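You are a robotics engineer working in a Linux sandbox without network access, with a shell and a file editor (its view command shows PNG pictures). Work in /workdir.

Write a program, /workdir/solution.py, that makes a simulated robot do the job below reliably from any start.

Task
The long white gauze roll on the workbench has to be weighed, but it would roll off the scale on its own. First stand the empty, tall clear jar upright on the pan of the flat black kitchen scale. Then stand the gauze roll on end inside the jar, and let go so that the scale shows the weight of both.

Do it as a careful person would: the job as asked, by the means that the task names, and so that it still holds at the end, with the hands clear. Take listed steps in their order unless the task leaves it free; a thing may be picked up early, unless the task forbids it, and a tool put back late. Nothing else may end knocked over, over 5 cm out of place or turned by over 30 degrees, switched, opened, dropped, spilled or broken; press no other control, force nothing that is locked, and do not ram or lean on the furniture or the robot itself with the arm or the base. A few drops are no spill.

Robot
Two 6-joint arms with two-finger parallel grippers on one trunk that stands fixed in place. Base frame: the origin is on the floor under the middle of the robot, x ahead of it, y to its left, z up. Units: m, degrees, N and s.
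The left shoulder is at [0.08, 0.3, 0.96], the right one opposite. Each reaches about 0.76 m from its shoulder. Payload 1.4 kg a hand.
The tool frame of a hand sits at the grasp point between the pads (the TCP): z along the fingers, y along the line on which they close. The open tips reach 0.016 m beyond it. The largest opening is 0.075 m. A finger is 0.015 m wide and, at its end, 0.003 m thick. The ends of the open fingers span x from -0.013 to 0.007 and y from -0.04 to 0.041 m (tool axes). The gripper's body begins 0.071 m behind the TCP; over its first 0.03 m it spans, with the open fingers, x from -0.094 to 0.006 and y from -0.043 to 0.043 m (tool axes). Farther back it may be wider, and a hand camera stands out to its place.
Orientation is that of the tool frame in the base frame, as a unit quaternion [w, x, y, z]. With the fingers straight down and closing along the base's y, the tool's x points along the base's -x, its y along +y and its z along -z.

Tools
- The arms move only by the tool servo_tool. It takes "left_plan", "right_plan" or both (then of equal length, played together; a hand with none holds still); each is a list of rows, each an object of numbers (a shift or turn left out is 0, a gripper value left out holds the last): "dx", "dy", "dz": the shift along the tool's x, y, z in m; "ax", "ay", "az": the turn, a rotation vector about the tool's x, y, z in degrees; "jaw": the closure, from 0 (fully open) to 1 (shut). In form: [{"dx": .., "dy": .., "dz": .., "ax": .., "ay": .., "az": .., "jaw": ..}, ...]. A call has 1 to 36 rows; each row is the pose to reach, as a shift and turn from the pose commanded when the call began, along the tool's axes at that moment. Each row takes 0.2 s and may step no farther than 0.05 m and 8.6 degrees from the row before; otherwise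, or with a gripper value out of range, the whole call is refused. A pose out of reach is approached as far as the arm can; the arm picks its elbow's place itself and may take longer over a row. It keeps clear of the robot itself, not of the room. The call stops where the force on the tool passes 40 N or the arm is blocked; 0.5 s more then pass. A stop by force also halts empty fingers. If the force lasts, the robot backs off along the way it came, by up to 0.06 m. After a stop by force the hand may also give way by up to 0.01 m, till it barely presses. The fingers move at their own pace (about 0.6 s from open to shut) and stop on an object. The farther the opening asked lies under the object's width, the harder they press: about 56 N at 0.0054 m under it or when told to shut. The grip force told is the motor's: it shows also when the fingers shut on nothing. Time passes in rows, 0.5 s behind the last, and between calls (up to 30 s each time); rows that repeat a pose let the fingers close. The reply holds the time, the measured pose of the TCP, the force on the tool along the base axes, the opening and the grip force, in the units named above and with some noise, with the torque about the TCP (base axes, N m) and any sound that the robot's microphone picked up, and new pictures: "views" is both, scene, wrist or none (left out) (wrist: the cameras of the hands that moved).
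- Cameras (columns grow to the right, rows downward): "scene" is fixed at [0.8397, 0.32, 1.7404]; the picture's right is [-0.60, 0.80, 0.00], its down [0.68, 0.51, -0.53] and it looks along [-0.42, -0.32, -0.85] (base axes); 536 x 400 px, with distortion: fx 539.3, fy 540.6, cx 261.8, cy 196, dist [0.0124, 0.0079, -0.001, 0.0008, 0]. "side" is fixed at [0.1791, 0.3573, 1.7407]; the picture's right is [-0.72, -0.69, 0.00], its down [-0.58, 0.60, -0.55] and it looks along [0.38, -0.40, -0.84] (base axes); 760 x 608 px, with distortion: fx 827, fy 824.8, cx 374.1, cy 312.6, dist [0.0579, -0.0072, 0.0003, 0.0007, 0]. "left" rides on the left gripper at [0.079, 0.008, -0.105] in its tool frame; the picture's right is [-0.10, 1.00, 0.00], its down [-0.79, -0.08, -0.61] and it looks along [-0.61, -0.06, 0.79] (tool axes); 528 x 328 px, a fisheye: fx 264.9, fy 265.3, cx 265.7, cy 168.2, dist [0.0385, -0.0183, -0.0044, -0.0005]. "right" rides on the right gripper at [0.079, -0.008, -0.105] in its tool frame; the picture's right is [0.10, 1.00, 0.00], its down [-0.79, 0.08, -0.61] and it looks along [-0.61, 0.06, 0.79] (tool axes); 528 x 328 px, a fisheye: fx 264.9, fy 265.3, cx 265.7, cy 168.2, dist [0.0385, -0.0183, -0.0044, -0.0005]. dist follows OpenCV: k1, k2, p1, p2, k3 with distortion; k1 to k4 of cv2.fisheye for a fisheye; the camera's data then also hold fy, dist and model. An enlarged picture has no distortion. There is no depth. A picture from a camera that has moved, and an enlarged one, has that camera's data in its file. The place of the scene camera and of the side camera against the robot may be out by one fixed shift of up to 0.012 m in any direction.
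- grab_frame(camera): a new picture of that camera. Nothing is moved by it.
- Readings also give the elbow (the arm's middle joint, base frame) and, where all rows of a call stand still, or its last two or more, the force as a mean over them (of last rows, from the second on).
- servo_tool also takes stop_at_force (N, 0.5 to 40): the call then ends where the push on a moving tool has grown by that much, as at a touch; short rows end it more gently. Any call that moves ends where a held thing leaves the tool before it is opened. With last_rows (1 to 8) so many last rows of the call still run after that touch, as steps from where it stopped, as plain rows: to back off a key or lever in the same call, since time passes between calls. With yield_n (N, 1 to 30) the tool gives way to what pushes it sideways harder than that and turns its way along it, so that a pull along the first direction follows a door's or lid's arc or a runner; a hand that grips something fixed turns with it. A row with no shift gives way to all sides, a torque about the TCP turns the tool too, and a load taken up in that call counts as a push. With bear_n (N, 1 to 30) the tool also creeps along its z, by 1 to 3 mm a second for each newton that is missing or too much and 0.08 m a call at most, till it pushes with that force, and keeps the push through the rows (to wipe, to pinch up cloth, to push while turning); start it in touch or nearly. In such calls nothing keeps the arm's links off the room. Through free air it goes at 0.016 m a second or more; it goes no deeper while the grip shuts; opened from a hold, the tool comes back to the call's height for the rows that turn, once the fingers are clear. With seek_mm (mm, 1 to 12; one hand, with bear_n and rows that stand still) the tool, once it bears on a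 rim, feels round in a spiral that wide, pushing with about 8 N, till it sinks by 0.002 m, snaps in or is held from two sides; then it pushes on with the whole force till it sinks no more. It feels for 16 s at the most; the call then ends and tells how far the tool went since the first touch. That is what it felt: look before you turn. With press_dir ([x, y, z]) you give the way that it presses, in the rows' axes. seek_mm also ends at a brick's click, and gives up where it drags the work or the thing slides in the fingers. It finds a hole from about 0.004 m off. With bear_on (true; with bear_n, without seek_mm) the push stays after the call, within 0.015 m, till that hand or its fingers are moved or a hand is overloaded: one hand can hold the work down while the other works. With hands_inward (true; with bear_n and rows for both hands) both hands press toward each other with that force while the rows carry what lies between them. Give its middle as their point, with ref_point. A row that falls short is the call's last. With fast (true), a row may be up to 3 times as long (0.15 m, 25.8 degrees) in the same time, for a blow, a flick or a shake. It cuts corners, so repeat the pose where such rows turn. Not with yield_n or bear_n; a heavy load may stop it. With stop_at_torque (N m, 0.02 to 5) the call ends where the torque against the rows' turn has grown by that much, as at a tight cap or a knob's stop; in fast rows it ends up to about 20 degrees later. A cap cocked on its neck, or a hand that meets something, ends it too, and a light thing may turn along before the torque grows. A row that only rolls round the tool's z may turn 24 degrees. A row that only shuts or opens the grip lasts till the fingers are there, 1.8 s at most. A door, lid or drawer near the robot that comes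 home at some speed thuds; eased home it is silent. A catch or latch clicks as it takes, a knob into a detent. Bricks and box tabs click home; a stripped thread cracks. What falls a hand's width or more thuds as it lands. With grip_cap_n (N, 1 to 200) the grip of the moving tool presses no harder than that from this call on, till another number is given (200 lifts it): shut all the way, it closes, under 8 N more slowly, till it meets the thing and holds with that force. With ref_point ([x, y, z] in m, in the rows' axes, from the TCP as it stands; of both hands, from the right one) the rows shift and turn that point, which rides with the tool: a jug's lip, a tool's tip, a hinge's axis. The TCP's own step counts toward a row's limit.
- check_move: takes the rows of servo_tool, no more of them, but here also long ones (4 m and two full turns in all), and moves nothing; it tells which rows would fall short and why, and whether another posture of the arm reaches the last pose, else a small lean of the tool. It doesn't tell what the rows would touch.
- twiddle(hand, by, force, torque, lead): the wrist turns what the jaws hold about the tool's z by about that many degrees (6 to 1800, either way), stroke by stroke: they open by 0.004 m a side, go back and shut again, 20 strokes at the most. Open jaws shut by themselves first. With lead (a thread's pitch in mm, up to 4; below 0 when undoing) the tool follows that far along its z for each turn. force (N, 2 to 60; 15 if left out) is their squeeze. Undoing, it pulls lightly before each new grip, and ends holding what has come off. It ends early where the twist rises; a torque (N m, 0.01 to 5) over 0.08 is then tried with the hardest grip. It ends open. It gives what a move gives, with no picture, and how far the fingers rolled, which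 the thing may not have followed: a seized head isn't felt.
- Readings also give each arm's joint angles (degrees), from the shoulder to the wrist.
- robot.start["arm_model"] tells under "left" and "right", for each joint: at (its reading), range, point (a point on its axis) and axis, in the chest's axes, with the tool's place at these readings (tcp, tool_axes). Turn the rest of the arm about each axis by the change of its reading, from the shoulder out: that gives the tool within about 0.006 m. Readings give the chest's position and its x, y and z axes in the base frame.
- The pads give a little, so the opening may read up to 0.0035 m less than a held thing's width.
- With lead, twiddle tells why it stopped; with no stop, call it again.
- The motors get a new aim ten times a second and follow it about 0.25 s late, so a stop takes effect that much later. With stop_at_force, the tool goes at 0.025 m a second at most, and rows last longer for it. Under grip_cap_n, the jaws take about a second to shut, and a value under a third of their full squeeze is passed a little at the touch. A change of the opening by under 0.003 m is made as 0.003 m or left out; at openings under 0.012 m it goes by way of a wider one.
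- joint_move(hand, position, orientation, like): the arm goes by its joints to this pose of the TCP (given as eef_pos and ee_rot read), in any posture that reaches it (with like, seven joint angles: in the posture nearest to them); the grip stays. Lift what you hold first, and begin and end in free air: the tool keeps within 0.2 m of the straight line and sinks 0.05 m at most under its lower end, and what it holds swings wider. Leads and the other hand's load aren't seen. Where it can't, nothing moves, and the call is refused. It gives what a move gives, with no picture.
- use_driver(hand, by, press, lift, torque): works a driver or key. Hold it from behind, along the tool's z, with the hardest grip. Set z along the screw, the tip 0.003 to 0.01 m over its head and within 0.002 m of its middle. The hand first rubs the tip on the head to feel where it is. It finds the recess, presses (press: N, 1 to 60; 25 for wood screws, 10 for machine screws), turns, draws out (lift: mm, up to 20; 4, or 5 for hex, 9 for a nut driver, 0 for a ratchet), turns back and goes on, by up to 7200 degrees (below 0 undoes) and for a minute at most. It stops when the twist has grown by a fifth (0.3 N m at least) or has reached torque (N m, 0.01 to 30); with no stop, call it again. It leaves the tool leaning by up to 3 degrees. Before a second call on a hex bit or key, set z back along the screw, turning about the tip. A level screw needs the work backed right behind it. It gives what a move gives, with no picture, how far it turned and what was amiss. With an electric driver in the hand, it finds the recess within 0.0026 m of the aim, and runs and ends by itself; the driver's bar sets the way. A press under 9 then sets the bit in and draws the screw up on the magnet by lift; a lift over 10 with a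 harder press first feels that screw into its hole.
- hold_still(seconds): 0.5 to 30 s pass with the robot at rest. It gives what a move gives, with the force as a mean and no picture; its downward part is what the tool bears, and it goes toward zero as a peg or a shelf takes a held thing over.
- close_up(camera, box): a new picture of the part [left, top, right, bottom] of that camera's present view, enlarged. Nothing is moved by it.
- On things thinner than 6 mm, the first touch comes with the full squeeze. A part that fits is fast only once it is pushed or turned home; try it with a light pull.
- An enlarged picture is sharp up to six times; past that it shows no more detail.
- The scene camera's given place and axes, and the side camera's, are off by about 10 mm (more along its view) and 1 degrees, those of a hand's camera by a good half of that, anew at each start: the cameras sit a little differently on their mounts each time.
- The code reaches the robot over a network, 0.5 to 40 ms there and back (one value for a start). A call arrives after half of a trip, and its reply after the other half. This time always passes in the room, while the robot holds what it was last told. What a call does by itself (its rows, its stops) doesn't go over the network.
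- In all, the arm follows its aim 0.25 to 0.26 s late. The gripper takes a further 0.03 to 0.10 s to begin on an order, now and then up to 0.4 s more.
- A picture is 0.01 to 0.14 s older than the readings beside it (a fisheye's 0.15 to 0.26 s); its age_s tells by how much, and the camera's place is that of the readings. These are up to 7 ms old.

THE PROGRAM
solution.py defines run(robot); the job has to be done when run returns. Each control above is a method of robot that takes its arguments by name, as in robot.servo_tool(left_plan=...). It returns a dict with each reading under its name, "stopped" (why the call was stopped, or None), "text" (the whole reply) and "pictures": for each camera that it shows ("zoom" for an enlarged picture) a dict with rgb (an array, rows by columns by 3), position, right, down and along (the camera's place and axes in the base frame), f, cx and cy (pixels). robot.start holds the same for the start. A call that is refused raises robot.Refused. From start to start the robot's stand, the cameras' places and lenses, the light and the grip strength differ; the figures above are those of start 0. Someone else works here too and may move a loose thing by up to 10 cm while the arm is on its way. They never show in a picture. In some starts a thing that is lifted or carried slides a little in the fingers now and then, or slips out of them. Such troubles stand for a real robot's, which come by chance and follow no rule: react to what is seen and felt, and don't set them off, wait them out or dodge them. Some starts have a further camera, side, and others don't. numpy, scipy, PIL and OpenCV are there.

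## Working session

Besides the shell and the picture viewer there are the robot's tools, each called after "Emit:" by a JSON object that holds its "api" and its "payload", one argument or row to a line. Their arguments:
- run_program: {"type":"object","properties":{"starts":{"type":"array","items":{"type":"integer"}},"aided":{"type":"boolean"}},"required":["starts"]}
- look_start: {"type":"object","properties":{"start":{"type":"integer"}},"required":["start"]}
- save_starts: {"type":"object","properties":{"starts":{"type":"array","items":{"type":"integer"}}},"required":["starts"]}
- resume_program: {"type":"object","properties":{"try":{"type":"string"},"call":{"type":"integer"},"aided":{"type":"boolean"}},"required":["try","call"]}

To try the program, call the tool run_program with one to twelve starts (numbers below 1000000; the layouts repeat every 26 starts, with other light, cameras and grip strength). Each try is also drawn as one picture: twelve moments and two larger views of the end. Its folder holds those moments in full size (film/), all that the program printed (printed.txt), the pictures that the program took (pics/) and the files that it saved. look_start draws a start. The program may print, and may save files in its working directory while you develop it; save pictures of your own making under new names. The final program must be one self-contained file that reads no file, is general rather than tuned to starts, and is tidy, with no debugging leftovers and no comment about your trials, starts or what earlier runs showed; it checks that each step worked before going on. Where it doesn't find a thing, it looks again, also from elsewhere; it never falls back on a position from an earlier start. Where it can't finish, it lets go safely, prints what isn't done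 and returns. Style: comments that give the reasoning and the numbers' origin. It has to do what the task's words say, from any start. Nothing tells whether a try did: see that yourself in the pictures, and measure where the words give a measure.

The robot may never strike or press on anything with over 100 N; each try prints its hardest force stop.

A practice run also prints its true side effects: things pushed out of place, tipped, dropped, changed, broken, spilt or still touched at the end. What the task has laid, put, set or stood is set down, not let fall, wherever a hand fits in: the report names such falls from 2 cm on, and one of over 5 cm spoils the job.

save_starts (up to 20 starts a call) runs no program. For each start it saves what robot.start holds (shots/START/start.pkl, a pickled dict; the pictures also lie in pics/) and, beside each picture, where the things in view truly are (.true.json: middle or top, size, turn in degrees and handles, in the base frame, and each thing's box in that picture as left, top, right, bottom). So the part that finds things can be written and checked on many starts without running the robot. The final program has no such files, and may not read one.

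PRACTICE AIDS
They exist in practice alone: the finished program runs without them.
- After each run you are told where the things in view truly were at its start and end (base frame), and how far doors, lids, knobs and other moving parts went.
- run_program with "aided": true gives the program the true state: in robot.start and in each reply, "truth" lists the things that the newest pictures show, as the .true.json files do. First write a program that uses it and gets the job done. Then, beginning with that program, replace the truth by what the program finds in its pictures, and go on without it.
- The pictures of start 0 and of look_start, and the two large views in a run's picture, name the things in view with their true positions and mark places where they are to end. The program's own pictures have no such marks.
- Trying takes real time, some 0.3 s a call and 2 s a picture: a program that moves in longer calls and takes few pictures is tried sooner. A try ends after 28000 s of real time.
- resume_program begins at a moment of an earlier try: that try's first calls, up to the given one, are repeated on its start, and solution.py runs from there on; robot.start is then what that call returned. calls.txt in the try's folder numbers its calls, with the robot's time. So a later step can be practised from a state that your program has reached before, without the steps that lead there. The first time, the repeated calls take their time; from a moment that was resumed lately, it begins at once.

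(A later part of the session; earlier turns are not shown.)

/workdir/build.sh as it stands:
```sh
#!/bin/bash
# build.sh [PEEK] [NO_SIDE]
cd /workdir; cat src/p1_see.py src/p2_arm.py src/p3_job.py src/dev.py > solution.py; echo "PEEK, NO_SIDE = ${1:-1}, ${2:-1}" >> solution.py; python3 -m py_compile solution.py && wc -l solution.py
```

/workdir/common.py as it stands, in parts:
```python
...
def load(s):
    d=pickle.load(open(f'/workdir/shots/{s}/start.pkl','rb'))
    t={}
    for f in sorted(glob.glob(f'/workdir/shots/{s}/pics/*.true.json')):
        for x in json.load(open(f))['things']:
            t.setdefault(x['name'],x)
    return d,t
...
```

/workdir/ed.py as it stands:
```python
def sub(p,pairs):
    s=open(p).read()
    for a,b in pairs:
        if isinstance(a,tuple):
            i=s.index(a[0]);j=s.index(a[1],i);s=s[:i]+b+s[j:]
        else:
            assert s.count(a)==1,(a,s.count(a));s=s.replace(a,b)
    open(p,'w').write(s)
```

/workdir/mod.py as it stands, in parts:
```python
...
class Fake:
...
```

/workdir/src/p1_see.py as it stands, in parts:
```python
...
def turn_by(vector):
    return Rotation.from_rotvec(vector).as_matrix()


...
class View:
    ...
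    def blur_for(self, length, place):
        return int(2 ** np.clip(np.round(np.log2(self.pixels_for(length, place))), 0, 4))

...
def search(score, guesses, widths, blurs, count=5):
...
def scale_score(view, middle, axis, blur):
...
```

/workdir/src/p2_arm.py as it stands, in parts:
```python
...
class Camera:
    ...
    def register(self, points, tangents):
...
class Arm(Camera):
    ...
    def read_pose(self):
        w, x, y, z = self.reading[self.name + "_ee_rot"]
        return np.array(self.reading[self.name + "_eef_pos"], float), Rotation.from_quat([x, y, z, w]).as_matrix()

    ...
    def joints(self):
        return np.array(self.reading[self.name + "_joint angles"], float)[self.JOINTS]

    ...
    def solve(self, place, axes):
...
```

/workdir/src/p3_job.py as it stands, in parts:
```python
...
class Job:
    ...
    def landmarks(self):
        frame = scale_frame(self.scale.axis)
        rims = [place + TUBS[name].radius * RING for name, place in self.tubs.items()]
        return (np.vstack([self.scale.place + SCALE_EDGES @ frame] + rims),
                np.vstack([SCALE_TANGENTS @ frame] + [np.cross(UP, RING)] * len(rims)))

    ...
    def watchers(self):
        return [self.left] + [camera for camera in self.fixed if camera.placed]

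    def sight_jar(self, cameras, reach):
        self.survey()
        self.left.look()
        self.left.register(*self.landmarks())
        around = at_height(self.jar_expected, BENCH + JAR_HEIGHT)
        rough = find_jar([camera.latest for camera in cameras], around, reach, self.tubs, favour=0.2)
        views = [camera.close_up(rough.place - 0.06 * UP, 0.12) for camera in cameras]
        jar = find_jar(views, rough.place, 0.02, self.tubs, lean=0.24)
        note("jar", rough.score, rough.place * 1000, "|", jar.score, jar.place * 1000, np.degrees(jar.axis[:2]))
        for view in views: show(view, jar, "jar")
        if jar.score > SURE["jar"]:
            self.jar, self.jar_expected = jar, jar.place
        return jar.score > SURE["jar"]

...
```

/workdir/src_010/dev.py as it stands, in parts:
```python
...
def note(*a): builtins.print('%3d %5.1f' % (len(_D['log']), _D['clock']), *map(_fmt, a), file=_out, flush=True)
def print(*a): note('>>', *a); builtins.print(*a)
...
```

```bash
cd /workdir && python3 - <<'E'
from ed import sub
sub('src/p3_job.py',[
("        self.left.register(*self.landmarks())\n",'''        self.left.register(*self.landmarks())
        note("ways", [scale_score(c.latest, np.array([self.scale.place] * 2), np.outer((1, -1), self.scale.axis), c.latest.blur_for(0.0015, self.scale.place)) for c in self.watchers()])
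''')])
E
./build.sh 1 1
cat > rep.py <<'E'
"""one-screen report of a batch"""
import sys,glob,re,os
for run in sorted(glob.glob('/workdir/runs/%s_*'%sys.argv[1]),key=lambda r:int(r.split('start')[-1])):
    if len(sys.argv)>2 and run.split('start')[-1] not in sys.argv[2].split(','):continue
    T=open(run+'/out.txt').read().split('\n');g=lambda p:[m for l in T for m in re.findall(p,l)]
    J=lambda x:' '.join(x).replace('0.','.')
    print('==',run.split('start')[-1],'t',T[-2].split()[1],'cpu',*g(r'cpu (\S+)'),'scale',*g(r'scale (?:scene|side|left|right) (\S+)')[:1],'reg',J(g(r'register left (\S+)')),'| jar',J(g(r'\| (\S+)')),'| off',*g(r'off pan (\[.*?\])')[1:2],'pinch',*g(r'pinch (\d\S+)'))
    print('  roll',J(g(r'\d roll (0\S+)')),'whole',J(g(r'whole (\S+)')),'near',J(g(r'roll near (\S+)')),'grip',*g(r'roll grip (\S+)'),'up',J(g(r'upright roll (\S+)')),'foot',*g(r'lowest \S+ (.*)'),'rdown',*g(r'rdown +jar.* roll .* (t .*)'))
    for l in T:
        if ('>>' in l and 'done' not in l) or ' ! ' in l or 'MOVED' in l or 'SLID' in l or 'Error' in l:print('   ',l[:130])
E
```

```text
1139 solution.py
```

Emit:
{"api": "run_program", "payload": {
  "starts": [13,34,5,0,2,8,11,20],
  "aided": true
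}}

```text
start 13: the program ran to its end; ended at 154 s after 109 calls; force stops 0; side effects: none; picture: runs/011_start13/film.png
truly, at the start (base frame, m): clear jar middle [0.537, 0.262, 0.906], turned -139.0 degrees; kitchen scale pan top [0.57, 0.086, 0.838], turned 141.0 degrees; gauze roll middle [0.522, -0.132, 0.833], turned -71.0 degrees; steel comb middle [0.47, -0.155, 0.823], turned -104.0 degrees; pink tub middle [0.473, 0.175, 0.872], turned -139.0 degrees; red spatula middle [0.475, 0.173, 0.874], turned -138.0 degrees; tape roll middle [0.367, -0.068, 0.845], turned -109.0 degrees; alcohol bottle middle [0.299, -0.078, 0.894], turned -174.0 degrees; dryer nozzle middle [0.412, 0.049, 0.849], turned -102.0 degrees; thin flex middle [0.342, 0.009, 0.812]; kitchen scale tare button middle [0.593, 0.202, 0.839], slid to -0.0 (shut 0.0, open 0.002); black transformer middle [0.456, 0.111, 0.662], turned -129.0 degrees; kitchen scale middle [0.582, 0.1, 0.829], turned 141.0 degrees; black flex middle [0.743, -0.257, 0.853]; mauve rag middle [0.749, -0.323, 0.827], its own corners [[0.651, -0.269, 0.824], [0.705, -0.426, 0.821], [0.843, -0.349, 0.824], [0.8, -0.234, 0.823]], 81% lying open; old receipt middle [0.661, -0.055, 0.82], its own corners [[0.593, -0.023, 0.82], [0.611, -0.111, 0.82], [0.729, -0.087, 0.82], [0.711, 0.001, 0.82]], 100% lying open
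truly, at the end (base frame, m): clear jar middle [0.564, 0.099, 0.924], turned -153.0 degrees; kitchen scale pan top [0.57, 0.086, 0.838], turned 141.0 degrees; gauze roll middle [0.566, 0.099, 0.96], turned -17.0 degrees; steel comb middle [0.47, -0.155, 0.823], turned -104.0 degrees; red spatula middle [0.475, 0.173, 0.874], turned -138.0 degrees; alcohol bottle middle [0.299, -0.078, 0.894], turned -174.0 degrees; pink tub middle [0.473, 0.175, 0.872], turned -139.0 degrees; tape roll middle [0.367, -0.068, 0.845], turned -109.0 degrees; dryer nozzle middle [0.412, 0.049, 0.849], turned -102.0 degrees; kitchen scale tare button middle [0.593, 0.202, 0.839], slid to -0.0 (shut 0.0, open 0.002); thin flex middle [0.342, 0.009, 0.812]; black flex middle [0.74, -0.259, 0.85]; kitchen scale middle [0.582, 0.1, 0.829], turned 141.0 degrees; magenta tub middle [0.697, 0.275, 0.898], turned -129.0 degrees; mauve rag middle [0.748, -0.323, 0.827], its own corners [[0.65, -0.27, 0.824], [0.705, -0.427, 0.821], [0.843, -0.349, 0.824], [0.8, -0.234, 0.823]], 82% lying open; old receipt middle [0.661, -0.055, 0.82], its own corners [[0.593, -0.023, 0.82], [0.611, -0.111, 0.82], [0.729, -0.087, 0.82], [0.711, 0.001, 0.82]], 100% lying open
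truly, parts that move: kitchen scale tare button slides from 0 (shut) to 2 (open) mm: -0 at the start, -0 to -0 on the way, -0 at the end
done

start 34: the simulator could not run this start; take another

start 5: the program ran to its end; ended at 145 s after 102 calls; force stops 0; side effects: none; picture: runs/011_start5/film.png
truly, at the start (base frame, m): clear jar middle [0.549, 0.16, 0.906], turned -142.0 degrees; kitchen scale pan top [0.571, -0.018, 0.838], turned 138.0 degrees; gauze roll middle [0.508, -0.232, 0.833], turned -75.0 degrees; steel comb middle [0.455, -0.251, 0.823], turned -107.0 degrees; tape roll middle [0.358, -0.158, 0.845], turned -113.0 degrees; alcohol bottle middle [0.29, -0.164, 0.894], turned -177.0 degrees; pink tub middle [0.479, 0.077, 0.872], turned -142.0 degrees; thin flex middle [0.338, -0.079, 0.812]; red spatula middle [0.481, 0.075, 0.874], turned -142.0 degrees; dryer nozzle middle [0.41, -0.045, 0.849], turned -106.0 degrees; kitchen scale tare button middle [0.601, 0.096, 0.839], slid to -0.0 (shut 0.0, open 0.002); old receipt middle [0.652, -0.164, 0.82], its own corners [[0.587, -0.128, 0.82], [0.599, -0.217, 0.82], [0.717, -0.201, 0.82], [0.706, -0.112, 0.82]], 100% lying open; black flex middle [0.721, -0.372, 0.853]; magenta tub middle [0.709, 0.163, 0.898], turned -132.0 degrees; pin brush middle [0.725, -0.276, 0.836], turned -67.0 degrees; kitchen scale middle [0.583, -0.004, 0.829], turned 138.0 degrees
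truly, at the end (base frame, m): clear jar middle [0.575, -0.02, 0.924], turned -155.0 degrees; kitchen scale pan top [0.571, -0.018, 0.838], turned 137.0 degrees; gauze roll middle [0.578, -0.018, 0.96], turned -133.0 degrees; alcohol bottle middle [0.29, -0.164, 0.894], turned -177.0 degrees; steel comb middle [0.455, -0.251, 0.823], turned -107.0 degrees; tape roll middle [0.358, -0.158, 0.845], turned -113.0 degrees; red spatula middle [0.481, 0.075, 0.874], turned -142.0 degrees; pink tub middle [0.479, 0.077, 0.872], turned -142.0 degrees; thin flex middle [0.338, -0.079, 0.812]; dryer nozzle middle [0.41, -0.045, 0.849], turned -106.0 degrees; kitchen scale tare button middle [0.602, 0.095, 0.839], slid to -0.0 (shut 0.0, open 0.002); old receipt middle [0.652, -0.164, 0.82], its own corners [[0.587, -0.128, 0.82], [0.599, -0.217, 0.82], [0.717, -0.201, 0.82], [0.706, -0.112, 0.82]], 100% lying open; magenta tub middle [0.709, 0.163, 0.898], turned -132.0 degrees; black flex middle [0.72, -0.373, 0.852]; kitchen scale middle [0.584, -0.005, 0.829], turned 137.0 degrees; pin brush middle [0.725, -0.276, 0.836], turned -67.0 degrees
truly, parts that move: kitchen scale tare button slides from 0 (shut) to 2 (open) mm: -0 at the start, -0 to -0 on the way, -0 at the end
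done

start 0: the simulator could not run this start; take another

start 2: the program ran to its end; ended at 143 s after 100 calls; force stops 0; side effects: none; picture: runs/011_start2/film.png
truly, at the start (base frame, m): clear jar middle [0.533, 0.239, 0.906], turned -140.0 degrees; kitchen scale pan top [0.563, 0.062, 0.838], turned 140.0 degrees; gauze roll middle [0.511, -0.155, 0.833], turned -72.0 degrees; steel comb middle [0.458, -0.176, 0.823], turned -105.0 degrees; pink tub middle [0.468, 0.153, 0.872], turned -140.0 degrees; tape roll middle [0.357, -0.087, 0.845], turned -110.0 degrees; red spatula middle [0.469, 0.151, 0.874], turned -140.0 degrees; alcohol bottle middle [0.289, -0.096, 0.894], turned -175.0 degrees; dryer nozzle middle [0.404, 0.028, 0.849], turned -103.0 degrees; thin flex middle [0.333, -0.01, 0.812]; kitchen scale tare button middle [0.588, 0.177, 0.839], slid to -0.0 (shut 0.0, open 0.002); black flex middle [0.729, -0.284, 0.853]; black transformer middle [0.45, 0.09, 0.662], turned -130.0 degrees; old receipt middle [0.651, -0.08, 0.82], its own corners [[0.584, -0.047, 0.82], [0.6, -0.135, 0.82], [0.718, -0.114, 0.82], [0.702, -0.026, 0.82]], 100% lying open; mauve rag middle [0.733, -0.35, 0.827], its own corners [[0.637, -0.294, 0.824], [0.687, -0.452, 0.821], [0.827, -0.378, 0.824], [0.787, -0.262, 0.823]], 81% lying open; kitchen scale middle [0.575, 0.076, 0.829], turned 140.0 degrees
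truly, at the end (base frame, m): clear jar middle [0.559, 0.068, 0.924], turned -154.0 degrees; kitchen scale pan top [0.563, 0.062, 0.838], turned 140.0 degrees; gauze roll middle [0.562, 0.069, 0.96], turned -76.0 degrees; steel comb middle [0.458, -0.176, 0.823], turned -105.0 degrees; alcohol bottle middle [0.289, -0.096, 0.894], turned -175.0 degrees; tape roll middle [0.357, -0.087, 0.845], turned -110.0 degrees; red spatula middle [0.469, 0.151, 0.874], turned -140.0 degrees; pink tub middle [0.468, 0.153, 0.872], turned -140.0 degrees; dryer nozzle middle [0.404, 0.028, 0.849], turned -103.0 degrees; thin flex middle [0.333, -0.01, 0.812]; kitchen scale tare button middle [0.588, 0.177, 0.839], slid to -0.0 (shut 0.0, open 0.002); black flex middle [0.727, -0.286, 0.851]; old receipt middle [0.651, -0.08, 0.82], its own corners [[0.584, -0.047, 0.82], [0.6, -0.135, 0.82], [0.718, -0.114, 0.82], [0.702, -0.026, 0.82]], 100% lying open; mauve rag middle [0.733, -0.35, 0.827], its own corners [[0.636, -0.296, 0.824], [0.687, -0.453, 0.821], [0.827, -0.378, 0.824], [0.787, -0.262, 0.823]], 82% lying open; pin brush middle [0.729, -0.189, 0.836], turned -65.0 degrees; kitchen scale middle [0.575, 0.076, 0.829], turned 140.0 degrees
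truly, parts that move: kitchen scale tare button slides from 0 (shut) to 2 (open) mm: -0 at the start, -0 to -0 on the way, -0 at the end
done

start 8: the simulator could not run this start; take another

start 11: the program ran to its end; ended at 151 s after 107 calls; force stops 0; side effects: clear jar tipped; clear jar was dropped, not set down; picture: runs/011_start11/film.png
truly, at the start (base frame, m): clear jar middle [0.53, 0.229, 0.906], turned -140.0 degrees; kitchen scale pan top [0.56, 0.053, 0.838], turned 140.0 degrees; gauze roll middle [0.508, -0.164, 0.833], turned -72.0 degrees; steel comb middle [0.455, -0.186, 0.823], turned -105.0 degrees; tape roll middle [0.354, -0.097, 0.845], turned -110.0 degrees; pink tub middle [0.464, 0.144, 0.872], turned -140.0 degrees; alcohol bottle middle [0.286, -0.106, 0.894], turned -175.0 degrees; red spatula middle [0.466, 0.142, 0.874], turned -139.0 degrees; thin flex middle [0.33, -0.02, 0.812]; dryer nozzle middle [0.401, 0.018, 0.849], turned -103.0 degrees; kitchen scale tare button middle [0.584, 0.168, 0.839], slid to -0.0 (shut 0.0, open 0.002); black flex middle [0.727, -0.293, 0.853]; old receipt middle [0.648, -0.09, 0.82], its own corners [[0.581, -0.056, 0.82], [0.597, -0.145, 0.82], [0.715, -0.123, 0.82], [0.699, -0.035, 0.82]], 100% lying open; black transformer middle [0.446, 0.08, 0.662], turned -130.0 degrees; mauve rag middle [0.731, -0.359, 0.827], its own corners [[0.635, -0.304, 0.824], [0.685, -0.461, 0.821], [0.825, -0.387, 0.824], [0.784, -0.271, 0.823]], 81% lying open; pin brush middle [0.726, -0.198, 0.836], turned -65.0 degrees
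truly, at the end (base frame, m): clear jar middle [0.639, 0.413, 0.869], turned 147.0 degrees; kitchen scale pan top [0.561, 0.053, 0.838], turned 140.0 degrees; gauze roll middle [0.508, -0.164, 0.833], turned -72.0 degrees; steel comb middle [0.455, -0.186, 0.823], turned -105.0 degrees; alcohol bottle middle [0.286, -0.106, 0.894], turned -175.0 degrees; red spatula middle [0.466, 0.142, 0.874], turned -139.0 degrees; pink tub middle [0.464, 0.144, 0.872], turned -140.0 degrees; tape roll middle [0.354, -0.097, 0.845], turned -110.0 degrees; dryer nozzle middle [0.401, 0.018, 0.849], turned -103.0 degrees; kitchen scale tare button middle [0.586, 0.168, 0.839], slid to -0.0 (shut 0.0, open 0.002); thin flex middle [0.33, -0.02, 0.812]; kitchen scale middle [0.572, 0.066, 0.829], turned 140.0 degrees; magenta tub middle [0.69, 0.24, 0.898], turned -130.0 degrees; black flex middle [0.727, -0.293, 0.853]; old receipt middle [0.648, -0.09, 0.82], its own corners [[0.581, -0.056, 0.82], [0.597, -0.145, 0.82], [0.715, -0.123, 0.82], [0.699, -0.035, 0.82]], 100% lying open; mauve rag middle [0.731, -0.359, 0.827], its own corners [[0.635, -0.304, 0.824], [0.685, -0.461, 0.821], [0.825, -0.387, 0.824], [0.784, -0.271, 0.823]], 81% lying open
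truly, parts that move: kitchen scale tare button slides from 0 (shut) to 2 (open) mm: -0 at the start, -0 to -0 on the way, -0 at the end
Setback: the jar slipped out of the fingers
Setback: the jar is no longer where it was
Setback: the jar is no longer where it was
Setback: the jar is no longer where it was
Setback: the jar is no longer where it was

start 20: the simulator could not run this start; take another
```

```bash
cd /workdir; ls runs | grep ^011; python3 rep.py 011 13,5,2,11; grep -v "tub\|scale\|views" runs/011_start11/out.txt | sed -n 8,32p | cut -c1-170; grep -h ways runs/011_start{2,5,13}/out.txt | cut -c10- | tr '\n' ' '; ls runs/011_start34 runs/011_start0
```

```text
011_start0
011_start11
011_start13
011_start2
011_start20
011_start34
011_start5
011_start8
== 2 t 142.9 cpu 95 scale 0.28 reg .32 .29 .32 .31 .30 | jar .17 .16 .14 .14 .14 | off [9.6 -3.4] pinch 4.8
  roll .31 whole .28 near .19 .16 grip 25 up .28 .30 .33 foot [191 1.3 82] rdown t 90 foot 842 
== 5 t 144.5 cpu 95 scale 0.40 reg .31 .25 .32 .32 .29 | jar .18 .15 .20 .21 .19 | off [-5.7 -4.4] pinch 4.2
  roll .35 whole .23 near .19 .14 grip 25 up .31 .26 .29 foot [202 -8.0 -0.35] rdown t 92 foot 842 
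     46  61.9   ! servo_tool None [left hand out of reach, approached as far as the arm can: row 4 (row 4: the arm can't take that pos
== 11 t 150.7 cpu 138 scale 0.30 reg .28 .24 .33 .32 .28 .27 .24 .28 .31 .30 .26 .23 .28 .31 .22 .25 .20 | jar .16 .14 .05 .06 .04 .08 .07 .05 .05 .05 .09 .06 .06 .08 .05 .08 .06 | off [117 109] pinch 5.3
  roll  whole  near  grip up  foot rdown
     25  28.6   ! servo_tool stopped in row 2 (left hand): the held thing left the tool; the commanded pose is now the measured one []
     27  32.3 >> Setback: the jar slipped out of the fingers
     53  71.2 >> Setback: the jar is no longer where it was
     79 109.3 >> Setback: the jar is no longer where it was
     95 132.5 >> Setback: the jar is no longer where it was
    106 149.0 >> Setback: the jar is no longer where it was
== 13 t 153.4 cpu 92 scale 0.34 reg .32 .31 .31 .31 .28 | jar .18 .16 .19 .20 .18 | off [13.7 -9.6] pinch 3.9
  roll .31 whole .28 near .14 .15 grip 25 up .34 .33 .32 foot [218 -5.2 3.9] rdown t 90 foot 842 
     33  47.4 SLID 6 2.6
  9   8.5 ways [[0.21 0.14] [0.29 0.13]]
 11   8.5 jar 0.15 [521 215 997] | 0.16 [523 213 993] [0.61 -0.18]
 11   8.5 jar off pan [140 -118] 0.63
 14  13.2 register left 0.24 [0.24 2.0 1.1] [10.0 -4.5 2.7]
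 14  13.2 ways [[0.16 0.10] [0.25 0.12]]
 15  13.2 jar 0.10 [529 212 998] | 0.14 [529 212 998] [1.8 0.49]
 15  13.2 plan 57 48
 17  19.3 settle left [0.49 0.35 0.10] 0.61
 19  22.0 settle left [0.95 0.65 -0.56] 1.3
 20  23.9 pinch 5.3
 21  23.9   ## pinched  jar [533 229 906] t 1 foot 820 roll [508 -164 833] t 9 foot 818 
 23  26.7 settle left [-1.2 0.25 -1.8] 2.1
 24  26.7   ## lifted  jar [529 230 939] t 2 foot 850 roll [508 -164 833] t 9 foot 818 
 25  28.6   ! servo_tool stopped in row 2 (left hand): the held thing left the tool; the commanded pose is now the measured one []
 27  32.3 >> Setback: the jar slipped out of the fingers
 30  34.4 register left 0.33 [-0.20 -1.6 -0.94] [-6.7 4.3 -0.68]
 30  34.4 ways [[0.24 0.13] [0.33 0.17]]
 32  34.4 jar 0.07 [548 113 1019] | 0.05 [549 93 1008] [-6.1 -5.3]
 35  41.0 register left 0.32 [0.38 0.12 0.79] [-5.8 -3.3 0.06]
 35  41.0 ways [[0.28 0.19] [0.34 0.17]]
 37  41.0 jar 0.08 [572 142 1012] | 0.06 [551 167 1004] [-16.4 9.6]
 40  49.2 register left 0.28 [-0.21 -0.09 -0.54] [4.9 1.2 2.1]
 40  49.2 ways [[0.32 0.20] [0.34 0.17]]
 42  49.2 jar 0.06 [433 -37 986] | 0.04 [424 -45 1013] [-10.6 -10.5]
 45  55.8 register left 0.27 [0.97 0.31 1.6] [-4.9 -10.1 0.30]
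 ways [[0.26 0.12] [0.28 0.14]]  ways [[0.27 0.13] [0.26 0.13]]  ways [[0.29 0.18] [0.29 0.16]]  ways [[0.26 0.14] [0.28 0.15]]  ways [[0.26 0.14] [0.23 0.12]]  ways [[0.23 0.15] [0.39 0.21]]  ways [[0.23 0.11] [0.39 0.21]]  ways [[0.31 0.20] [0.34 0.18]]  ways [[0.31 0.20] [0.34 0.19]]  ways [[0.28 0.17] [0.30 0.17]]  ways [[0.22 0.14] [0.34 0.17]]  ways [[0.19 0.11] [0.34 0.17]]  ways [[0.28 0.20] [0.32 0.19]]  ways [[0.30 0.20] [0.30 0.18]]  ways [[0.22 0.18] [0.27 0.18]] runs/011_start0:
out.txt
pics
printed.txt
solution.py

runs/011_start34:
out.txt
pics
printed.txt
solution.py
```

View /workdir/runs/011_start11/film.png

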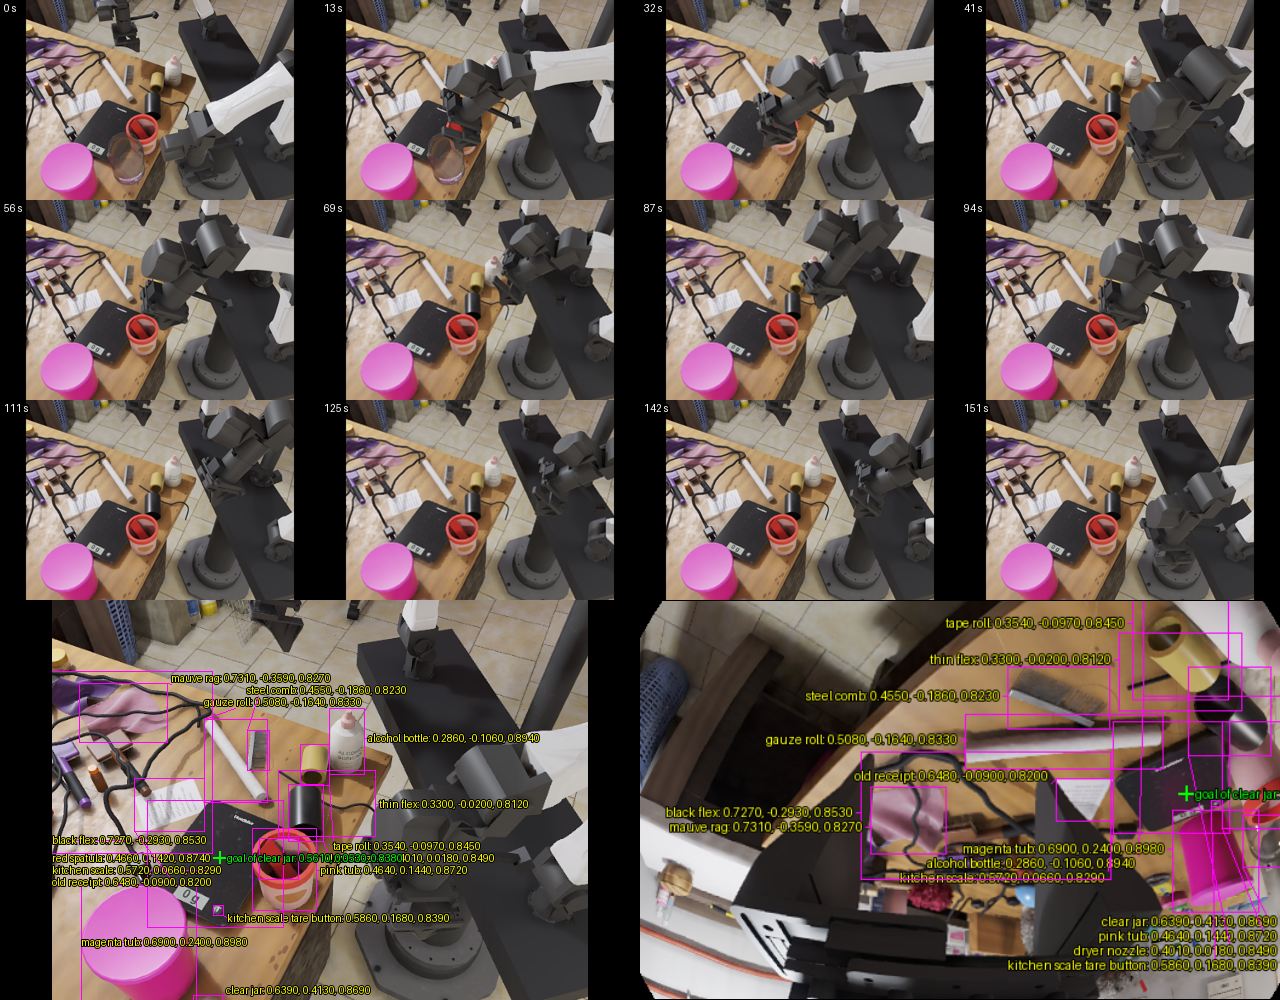

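```bash
cd /workdir && for s in 34 0 8 20; do echo "-- $s"; wc -l < runs/011_start$s/out.txt; tail -n 2 runs/011_start$s/out.txt | cut -c1-150; cat runs/011_start$s/printed.txt | tail -3; ls -l --time-style=full-iso runs/011_start$s/out.txt runs/011_start$s/solution.py | cut -c25-; done; free -m; df -h /workdir /tmp | cat; du -sh runs; ps aux --sort=-rss | head -5 | cut -c1-160; ls -l runs/011_start13/log.pkl; cat /sys/fs/cgroup/memory.max /sys/fs/cgroup/memory.events 2>/dev/null
```

```text
-- 34
13
  8   7.7 magenta tub 0.32 [758 176 975]
 10  10.8 register scene 0.17 [1.4 0.97 1.5] [-13.1 23 -0.50]
   627 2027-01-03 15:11:27.599856553 +0000 runs/011_start34/out.txt
 53239 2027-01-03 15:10:40.646624425 +0000 runs/011_start34/solution.py
-- 0
16
  8   8.5 pink tub 0.31 [504 167 925]
  8   8.5 magenta tub 0.20 [747 252 975]
   726 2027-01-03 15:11:27.731856558 +0000 runs/011_start0/out.txt
 53239 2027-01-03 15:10:48.812657458 +0000 runs/011_start0/solution.py
-- 8
12
  6   4.0 magenta tub 0.36 [751 144 975]
  6   4.0    jar views [0.17]
   541 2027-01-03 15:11:14.443856072 +0000 runs/011_start8/out.txt
 53239 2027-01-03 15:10:48.650907718 +0000 runs/011_start8/solution.py
-- 20
36
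 20  21.8 ways [[0.07 0.07] [0.29 0.19]]
 20  21.8    jar views [0.02 0.13]
Setback: the jar is no longer where it was
  1664 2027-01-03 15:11:23.455856402 +0000 runs/011_start20/out.txt
 53239 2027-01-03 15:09:25.975852108 +0000 runs/011_start20/solution.py
               total        used        free      shared  buff/cache   available
Mem:            3984         327        3526          13         353        3657
Swap:              0           0           0
Filesystem      Size  Used Avail Use% Mounted on
/dev/vda        252G  3.2G   79G   4% /
/dev/vda        252G  3.2G   79G   4% /
1.6G	runs
USER       PID %CPU %MEM    VSZ   RSS TTY      STAT START   TIME COMMAND
root         1  0.3  0.3  65356 13340 ?        S<Ll 11:23   0:54 /process_api --firecracker-init --addr 0.0.0.0:2024 --max-ws-buffer-size 32768 --block-local-co
agent    14596  0.0  0.1   7112  4220 ?        R    15:38   0:00 ps aux --sort=-rss
agent      451  0.0  0.0   6352  3848 ?        Ss   11:23   0:00 bash /dev/fd/3
-rw-r--r-- 1 agent agent 33484497 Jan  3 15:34 runs/011_start13/log.pkl
```

```bash
cd /workdir && cat > t_c.py <<'E'
import pickle,glob,numpy as np,re,sys
from scipy.spatial.transform import Rotation as R
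np.set_printoptions(precision=1,suppress=True,linewidth=200)
for run in sys.argv[1].split(','):
    run=glob.glob('runs/'+run)[0]
    L,F=pickle.load(open(run+'/log.pkl','rb'))
    i0=int(re.search(r'(\d+)\s+\S+ pinch ',open(run+'/out.txt').read())[1])-1
    pose=lambda r:(np.array(r['left_eef_pos']),R.from_quat(np.roll(r['left_ee_rot'],-1)).as_matrix())
    p0,A=pose(L[i0][2]);q0=np.array(L[i0][2]['left_joint angles']);c=np.zeros(3);print(run,'q',q0)
    for n,kw,r in L[i0+1:i0+int(sys.argv[2])]:
        if n!='servo_tool':continue
        row=kw['left_plan'][-1];d=A@[row.get(k,0) for k in('dx','dy','dz')];c+=d;p,A=pose(r)
        print('%5.1f'%r['clock'],len(kw['left_plan']),'d',d*1000,'cmd',c*1000,'meas',(p-p0)*1000,'dq',(np.array(r['left_joint angles'])-q0)[[0,1,3,4,5,6]],'op %.1f'%(r['left_opening']*1000),'S' if r['stopped'] else '')
E
python3 t_c.py 011_start11,010_start4 9; python3 t_c.py 011_start2,011_start13 13; grep -h carried runs/01[01]*/out.txt | sed 's/.*jar/jar/; s/roll.*foot 81[0-9]//'; ls runs/010_start4
```

```text
runs/011_start11 q [  3.9  11.1   0.  102.6  16.6  91.2   0.5]
 25.6 3 d [-1.9 -0.9 34.2] cmd [-1.9 -0.9 34.2] meas [-6.3 -0.5 15.5] dq [ 0.1  0.  -5.1  7.9  0.1  0.1] op 5.3 
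 26.7 2 d [ 4.8 -0.5 18.9] cmd [ 2.9 -1.4 53.1] meas [-2.2 -0.5 32.5] dq [ 0.1 -0.4 -7.7  9.4  0.1  0. ] op 5.3 
 28.6 2 d [ 15.2 -10.4   2.1] cmd [ 18.1 -11.8  55.2] meas [ 15.3 -10.4  48.8] dq [  1.1   1.3 -11.4   8.2   0.    0. ] op 0.0 S
 30.5 5 d [0. 0. 0.] cmd [ 18.1 -11.8  55.2] meas [ 15.1 -10.   48.4] dq [  1.    1.3 -11.4   8.2   0.    0. ] op 38.0 
 32.3 5 d [-32.3   1.6  64.8] cmd [-14.2 -10.2 120.1] meas [-13.9  -7.4 107.7] dq [  1.   -3.1 -20.2  22.2   0.    0. ] op 38.0 
 34.4 6 d [-166.8   66.3   23.3] cmd [-181.    56.1  143.4] meas [-181.9   55.3  129.6] dq [ -7.2 -13.4 -26.9  64.5   6.4  16.3] op 8.0 
runs/010_start4 q [ 17.5  27.    0.   84.9  12.5 100.4   9.8]
 25.0 3 d [-0.4  1.2 33. ] cmd [-0.4  1.2 33. ] meas [-2.8  1.4 19.6] dq [ 0.   0.  -5.5  7.3  0.2  0. ] op 1.9 
 25.7 1 d [ 2.  -0.9 13.4] cmd [ 1.6  0.3 46.4] meas [-3.4  2.4 22.8] dq [ 0.   0.  -6.4  8.5  0.5  0. ] op 1.9 
 26.4 1 d [ 2.6 -2.1 10.2] cmd [ 4.2 -1.8 56.7] meas [-1.7  0.4 30.4] dq [ 0.1 -0.3 -7.   8.3  0.4  0.1] op 1.9 
 27.3 2 d [18.8 -9.2  2.6] cmd [ 23.  -11.   59.3] meas [21.2 -7.5 65.1] dq [  0.1   2.  -14.6   8.2   0.3   0.3] op 0.0 S
 29.0 5 d [0. 0. 0.] cmd [ 23.  -11.   59.3] meas [21.2 -7.2 65.3] dq [  0.1   2.  -14.6   8.2   0.3   0.3] op 38.0 
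 30.5 5 d [-33.9   4.8  59.7] cmd [-10.9  -6.2 118.9] meas [ -8.7  -2.2 113.7] dq [  0.6  -3.2 -18.8  18.5   0.5   0.3] op 38.0 
runs/011_start2 q [ 2.6 12.8  0.  98.9 21.  91.2  5.9]
 24.5 4 d [ 0.7  2.6 39.6] cmd [ 0.7  2.6 39.6] meas [-3.1  1.6 27.8] dq [-0.2  0.  -7.4  9.   0.  -0.2] op 4.8 
 32.4 1 d [ 3.7 -0.6 12. ] cmd [ 4.3  2.  51.6] meas [-1.4  1.4 33.6] dq [-0.2 -0.1 -8.2  9.2 -0.2 -0.6] op 4.8 
 37.3 1 d [ 1.9 -0.8  6.2] cmd [ 6.3  1.3 57.8] meas [ 0.2  1.4 38.7] dq [-0.3 -0.5 -8.2  8.6 -0.2 -0.6] op 4.8 
 38.7 2 d [15.5 -9.5  1.5] cmd [21.8 -8.3 59.3] meas [16.1 -5.3 50.9] dq [  0.5   1.7 -12.5   8.8  -0.1  -0.5] op 4.8 
 39.9 2 d [ 11.2 -16.2 -10.3] cmd [ 33.  -24.5  49. ] meas [ 27.8 -20.7  41.1] dq [  2.2   5.4 -15.9   9.6   0.   -0.5] op 4.8 
 41.1 2 d [  8.5 -15.6  -0.5] cmd [ 41.5 -40.2  48.5] meas [ 37.2 -36.6  42.3] dq [  4.    8.5 -20.5  11.7   0.4   0.2] op 4.8 
 42.2 2 d [  7.5 -16.4  -1.7] cmd [ 49.  -56.5  46.8] meas [ 44.  -51.9  39.7] dq [  5.5  10.3 -22.4  11.6   0.3   0.3] op 4.8 
 43.4 2 d [  7.6 -17.    1. ] cmd [ 56.6 -73.5  47.8] meas [ 53.6 -69.9  41.6] dq [  7.3  13.2 -26.9  12.9   0.4   0.1] op 4.8 
 44.8 2 d [  2.  -15.2  -1. ] cmd [ 58.6 -88.7  46.8] meas [ 54.9 -86.9  41.1] dq [  9.2  14.2 -28.2  13.    0.9   0.1] op 4.8 
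 45.9 2 d [  1.8 -14.2  -0.5] cmd [  60.4 -102.9   46.3] meas [ 57.1 -98.8  40. ] dq [ 10.3  15.3 -29.4  13.1   0.6   0.2] op 4.8 
runs/011_start13 q [  3.3   9.8   0.  102.7  17.3 101.7   5.6]
 33.8 4 d [-1.9 -3.5 36.3] cmd [-1.9 -3.5 36.3] meas [-4.5 -3.4 20.7] dq [ 0.4  0.  -5.9  8.1  0.3  0.2] op 3.4 
 39.1 2 d [ 3.7  0.8 16. ] cmd [ 1.8 -2.7 52.3] meas [-2.1 -3.7 30.2] dq [ 0.3 -0.4 -7.   8.4 -0.1  0.7] op 3.4 
 39.8 1 d [1.8 1.8 6.5] cmd [ 3.6 -0.9 58.8] meas [-0.8 -3.1 37.5] dq [ 0.1 -0.9 -7.5  8.4 -0.3  0.6] op 3.2 
 41.4 2 d [16.3 -7.2 -0.7] cmd [19.9 -8.1 58.1] meas [15.1 -7.3 48.1] dq [  0.7   1.5 -11.6   8.5   0.1   0.7] op 3.2 
 42.5 2 d [ 13.4 -14.  -11.8] cmd [ 33.3 -22.   46.3] meas [ 30.4 -21.6  38. ] dq [  2.2   5.9 -15.5   9.2   0.    0.4] op 3.2 
 43.7 2 d [  7.4 -14.   -2. ] cmd [ 40.7 -36.1  44.3] meas [ 38.2 -32.6  37.7] dq [  3.3   8.1 -18.6  10.5  -0.1   0.2] op 3.2 
 44.8 2 d [  7.9 -18.3  -1.9] cmd [ 48.6 -54.4  42.4] meas [ 45.  -51.   35.6] dq [  5.3   9.9 -20.6  10.7  -0.1   0.2] op 3.2 
 46.0 2 d [  8.1 -15.5   0.4] cmd [ 56.7 -69.8  42.8] meas [ 51.7 -66.6  36.4] dq [  6.8  12.4 -24.4  12.5   0.    0.3] op 3.2 
 47.4 2 d [  5.5 -15.8  -0.5] cmd [ 62.2 -85.7  42.3] meas [ 58.7 -83.8  36.1] dq [  8.7  14.5 -27.2  13.1   0.3   0.4] op 2.6 
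 48.4 1 d [-0.5 -0.5 10. ] cmd [ 61.8 -86.2  52.3] meas [ 58.1 -85.   46.7] dq [  8.8  14.5 -29.5  15.2   0.4   0.4] op 2.6 
jar [607 -44 931] t 1 foot 844  [11.2 -0.11 0.39 2.1 1.2 1.7 -0.21 1.2 1.4 0.59 1.1 -7.2]
jar [577 90 925] t 2 foot 838  [9.2 1.6 0.44 2.3 1.9 1.6 1.5 1.3 0.74 0.64 0.44 0.74]
jar [624 -22 935] t 3 foot 846  [-2.5 0.16 0.56 1.1 0.46 1.8 -0.64 1.1 -0.54 -1.2 1.9 -2.0]
jar [624 -29 941] t 2 foot 852  [-0.09 0.31 -2.4 -0.69 1.4 -1.5 0.31 -0.79 0.11 0.21 -0.69 -1.4]
jar [612 -73 932] t 0 foot 846  [3.3 1.1 1.3 -0.21 1.8 2.0 0.79 0.59 0.19 2.1 -0.11 2.6]
jar [560 -11.0 941] t 4 foot 850  [6.7 -1.8 0.41 -0.69 -0.29 0.01 1.1 -0.09 -0.09 0.01 0.01 0.11]
jar [558 0.00 948] t 3 foot 860  [2.6 -0.33 0.67 0.57 0.17 0.57 0.77 -0.13 -1.5 -1.3 -1.0 2.4]
jar [556 5.0 941] t 4 foot 850  [15.5 -3.8 1.6 1.6 -1.1 -2.8 0.03 1.2 0.03 0.83 0.13 -0.47]
jar [564 -2.0 943] t 1 foot 857  [2.8 1.4 -1.3 0.63 -0.67 -0.77 0.63 0.03 0.03 -0.77 0.73 -1.4]
jar [559 -6.0 943] t 2 foot 854  [-2.7 -2.0 6.2 -0.17 -1.4 0.03 1.0 -0.37 0.03 -0.47 0.43 -0.27]
jar [560 -7.0 953] t 4 foot 864  [0.84 0.54 12.4 -1.2 -1.5 0.34 -0.56 0.54 0.44 -0.86 -0.16 0.24]
jar [561 -8.0 941] t 5 foot 850  [-0.14 0.66 -0.94 0.66 -0.34 0.26 -0.14 1.4 -0.04 -1.2 0.56 0.06]
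jar [561 1.0 950] t 0 foot 864  [3.0 5.2 7.8 -0.76 -0.76 1.0 -0.56 0.04 -1.6 0.94 0.94 0.84]
jar [587 71 936] t 1 foot 848  [0.14 2.4 -1.2 2.2 -0.56 0.94 0.04 0.94 0.84 -2.0 0.84 -0.26]
jar [583 90 948] t 5 foot 857  [1.0 11.6 1.5 1.2 -0.86 -0.06 -0.36 7.5 10.2 10.5 10.2 10.6]
jar [569 62 943] t 1 foot 856  [-1.0 11.2 1.4 2.6 -0.03 1.9 1.4 0.27 1.5 1.3 0.57 1.7]
jar [578 -24 937] t 2 foot 848  [3.6 10.5 -0.77 -0.17 -0.97 -0.47 -0.67 0.53 -2.8 0.23 0.83 0.33]
calls.txt
film
film.png
fit01.jpg
fit02.jpg
fit03.jpg
fit04.jpg
fit05.jpg
fit06.jpg
fit07.jpg
fit08.jpg
fit09.jpg
fit10.jpg
fit11.jpg
fit12.jpg
fit13.jpg
fit14.jpg
fit15.jpg
fit16.jpg
fit17.jpg
fit18.jpg
fit19.jpg
fit20.jpg
fit21.jpg
log.pkl
out.txt
pics
printed.txt
solution.py
```

```bash
cd /workdir && cat > t_f.py <<'E'
from mod import *
import re
np.set_printoptions(precision=2,suppress=True,linewidth=200)
for run in sorted(glob.glob('runs/01[01]_*')):
    try:L,F=pickle.load(open(run+'/log.pkl','rb'))
    except Exception:continue
    Arm.find_mount=lambda s,p:None
    for side in('left','right'):
        arm=Arm(Fake(L[0][2]),side);cp,cA=arm.read_pose();q=arm.joints();rows=[]
        for n,kw,r in L[1:]:
            if n!='servo_tool' or side+'_plan' not in kw:continue
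            row=kw[side+'_plan'][-1];g=lambda *k:np.array([row.get(a,0) for a in k],float)
            cp,cA=cp+cA@g('dx','dy','dz'),cA@turn_by(np.radians(g('ax','ay','az')))
            arm.reading=r
            if r['stopped'] or 'out of reach' in r['text']:break
            qc=arm.solve(cp,cA);qm=arm.solve(*arm.read_pose())
            if qc is None or qm is None:break
            rows.append(np.r_[qc-qm,arm.joints()-q]);q=arm.joints()
        rows=np.array(rows);o=[]
        if len(rows)<8:continue
        for j in range(6):
            up=rows[rows[:,6+j]>.35,j];dn=rows[rows[:,6+j]<-.35,j]
            o.append('%5.2f/%5.2f(%.1f)'%(np.median(up) if len(up) else np.nan,np.median(dn) if len(dn) else np.nan,np.std(up) if len(up) else 0))
        print(run[5:].ljust(12),side[0],len(rows),*o)
E
python3 t_f.py 2>&1 | cut -c1-150
```

```text
010_start10  l 25  0.06/-0.26(0.1)  0.19/-1.06(0.3)  0.51/-0.37(0.7) -0.91/-1.04(0.6)  0.24/-0.45(0.1)  0.42/-0.31(0.1)
010_start13  l 24  0.32/-0.32(0.1)  0.54/-0.72(0.3)  0.49/-0.83(0.3) -0.05/-0.39(0.7)  0.05/-0.46(0.3)  0.41/-0.26(0.1)
010_start34  l 40  0.16/-0.30(0.1)  0.58/-0.95(0.3)  0.23/-1.06(0.6) -0.37/-0.25(0.7)  0.12/-0.21(0.3)  0.16/-0.08(0.1)
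010_start34  r 9 -0.26/-0.49(0.1) -0.86/-0.94(0.3)  1.26/ 1.70(0.6) -0.36/-1.12(0.6) -0.26/-0.90(0.3) -0.05/-0.55(0.1)
010_start4   l 12 -0.00/-0.25(0.1)  0.46/-0.93(0.5)  0.26/-0.68(0.3) -0.34/-0.35(0.6)  0.07/-0.17(0.2)  0.18/-0.22(0.0)
010_start5   l 33  0.32/-0.15(0.1)  0.25/-0.53(0.4)  0.06/-0.49(0.3) -0.97/-0.25(0.8)  0.22/-0.21(0.2)  0.19/-0.02(0.2)
010_start7   l 22  0.11/-0.47(0.1)  0.05/-0.81(0.3)  0.76/-0.51(0.8) -0.66/-0.92(0.4)  0.07/-0.87(0.1)  0.12/-0.03(0.2)
011_start11  l 10  0.25/-0.12(0.1)  0.49/-0.54(0.2)  0.11/-1.23(0.2)  0.65/-0.21(0.8)  0.15/-0.15(0.1)  0.20/-0.08(0.0)
011_start13  l 27  0.23/-0.35(0.1)  0.31/-0.73(0.3)  0.37/-0.97(0.2) -0.51/-0.47(0.5)  0.04/-0.21(0.3)  0.27/-0.25(0.2)
011_start2   l 23  0.27/-0.19(0.1)  0.30/-0.72(0.3)  0.60/-0.78(0.3) -0.63/-0.70(0.6)  0.23/-0.07(0.3)  0.37/-0.18(0.2)
011_start5   l 24  0.19/-0.27(0.1)  0.40/-0.97(0.3)  0.15/-1.00(0.4) -0.46/-0.47(0.5)  0.33/-0.05(0.2)  0.25/-0.20(0.0)
```

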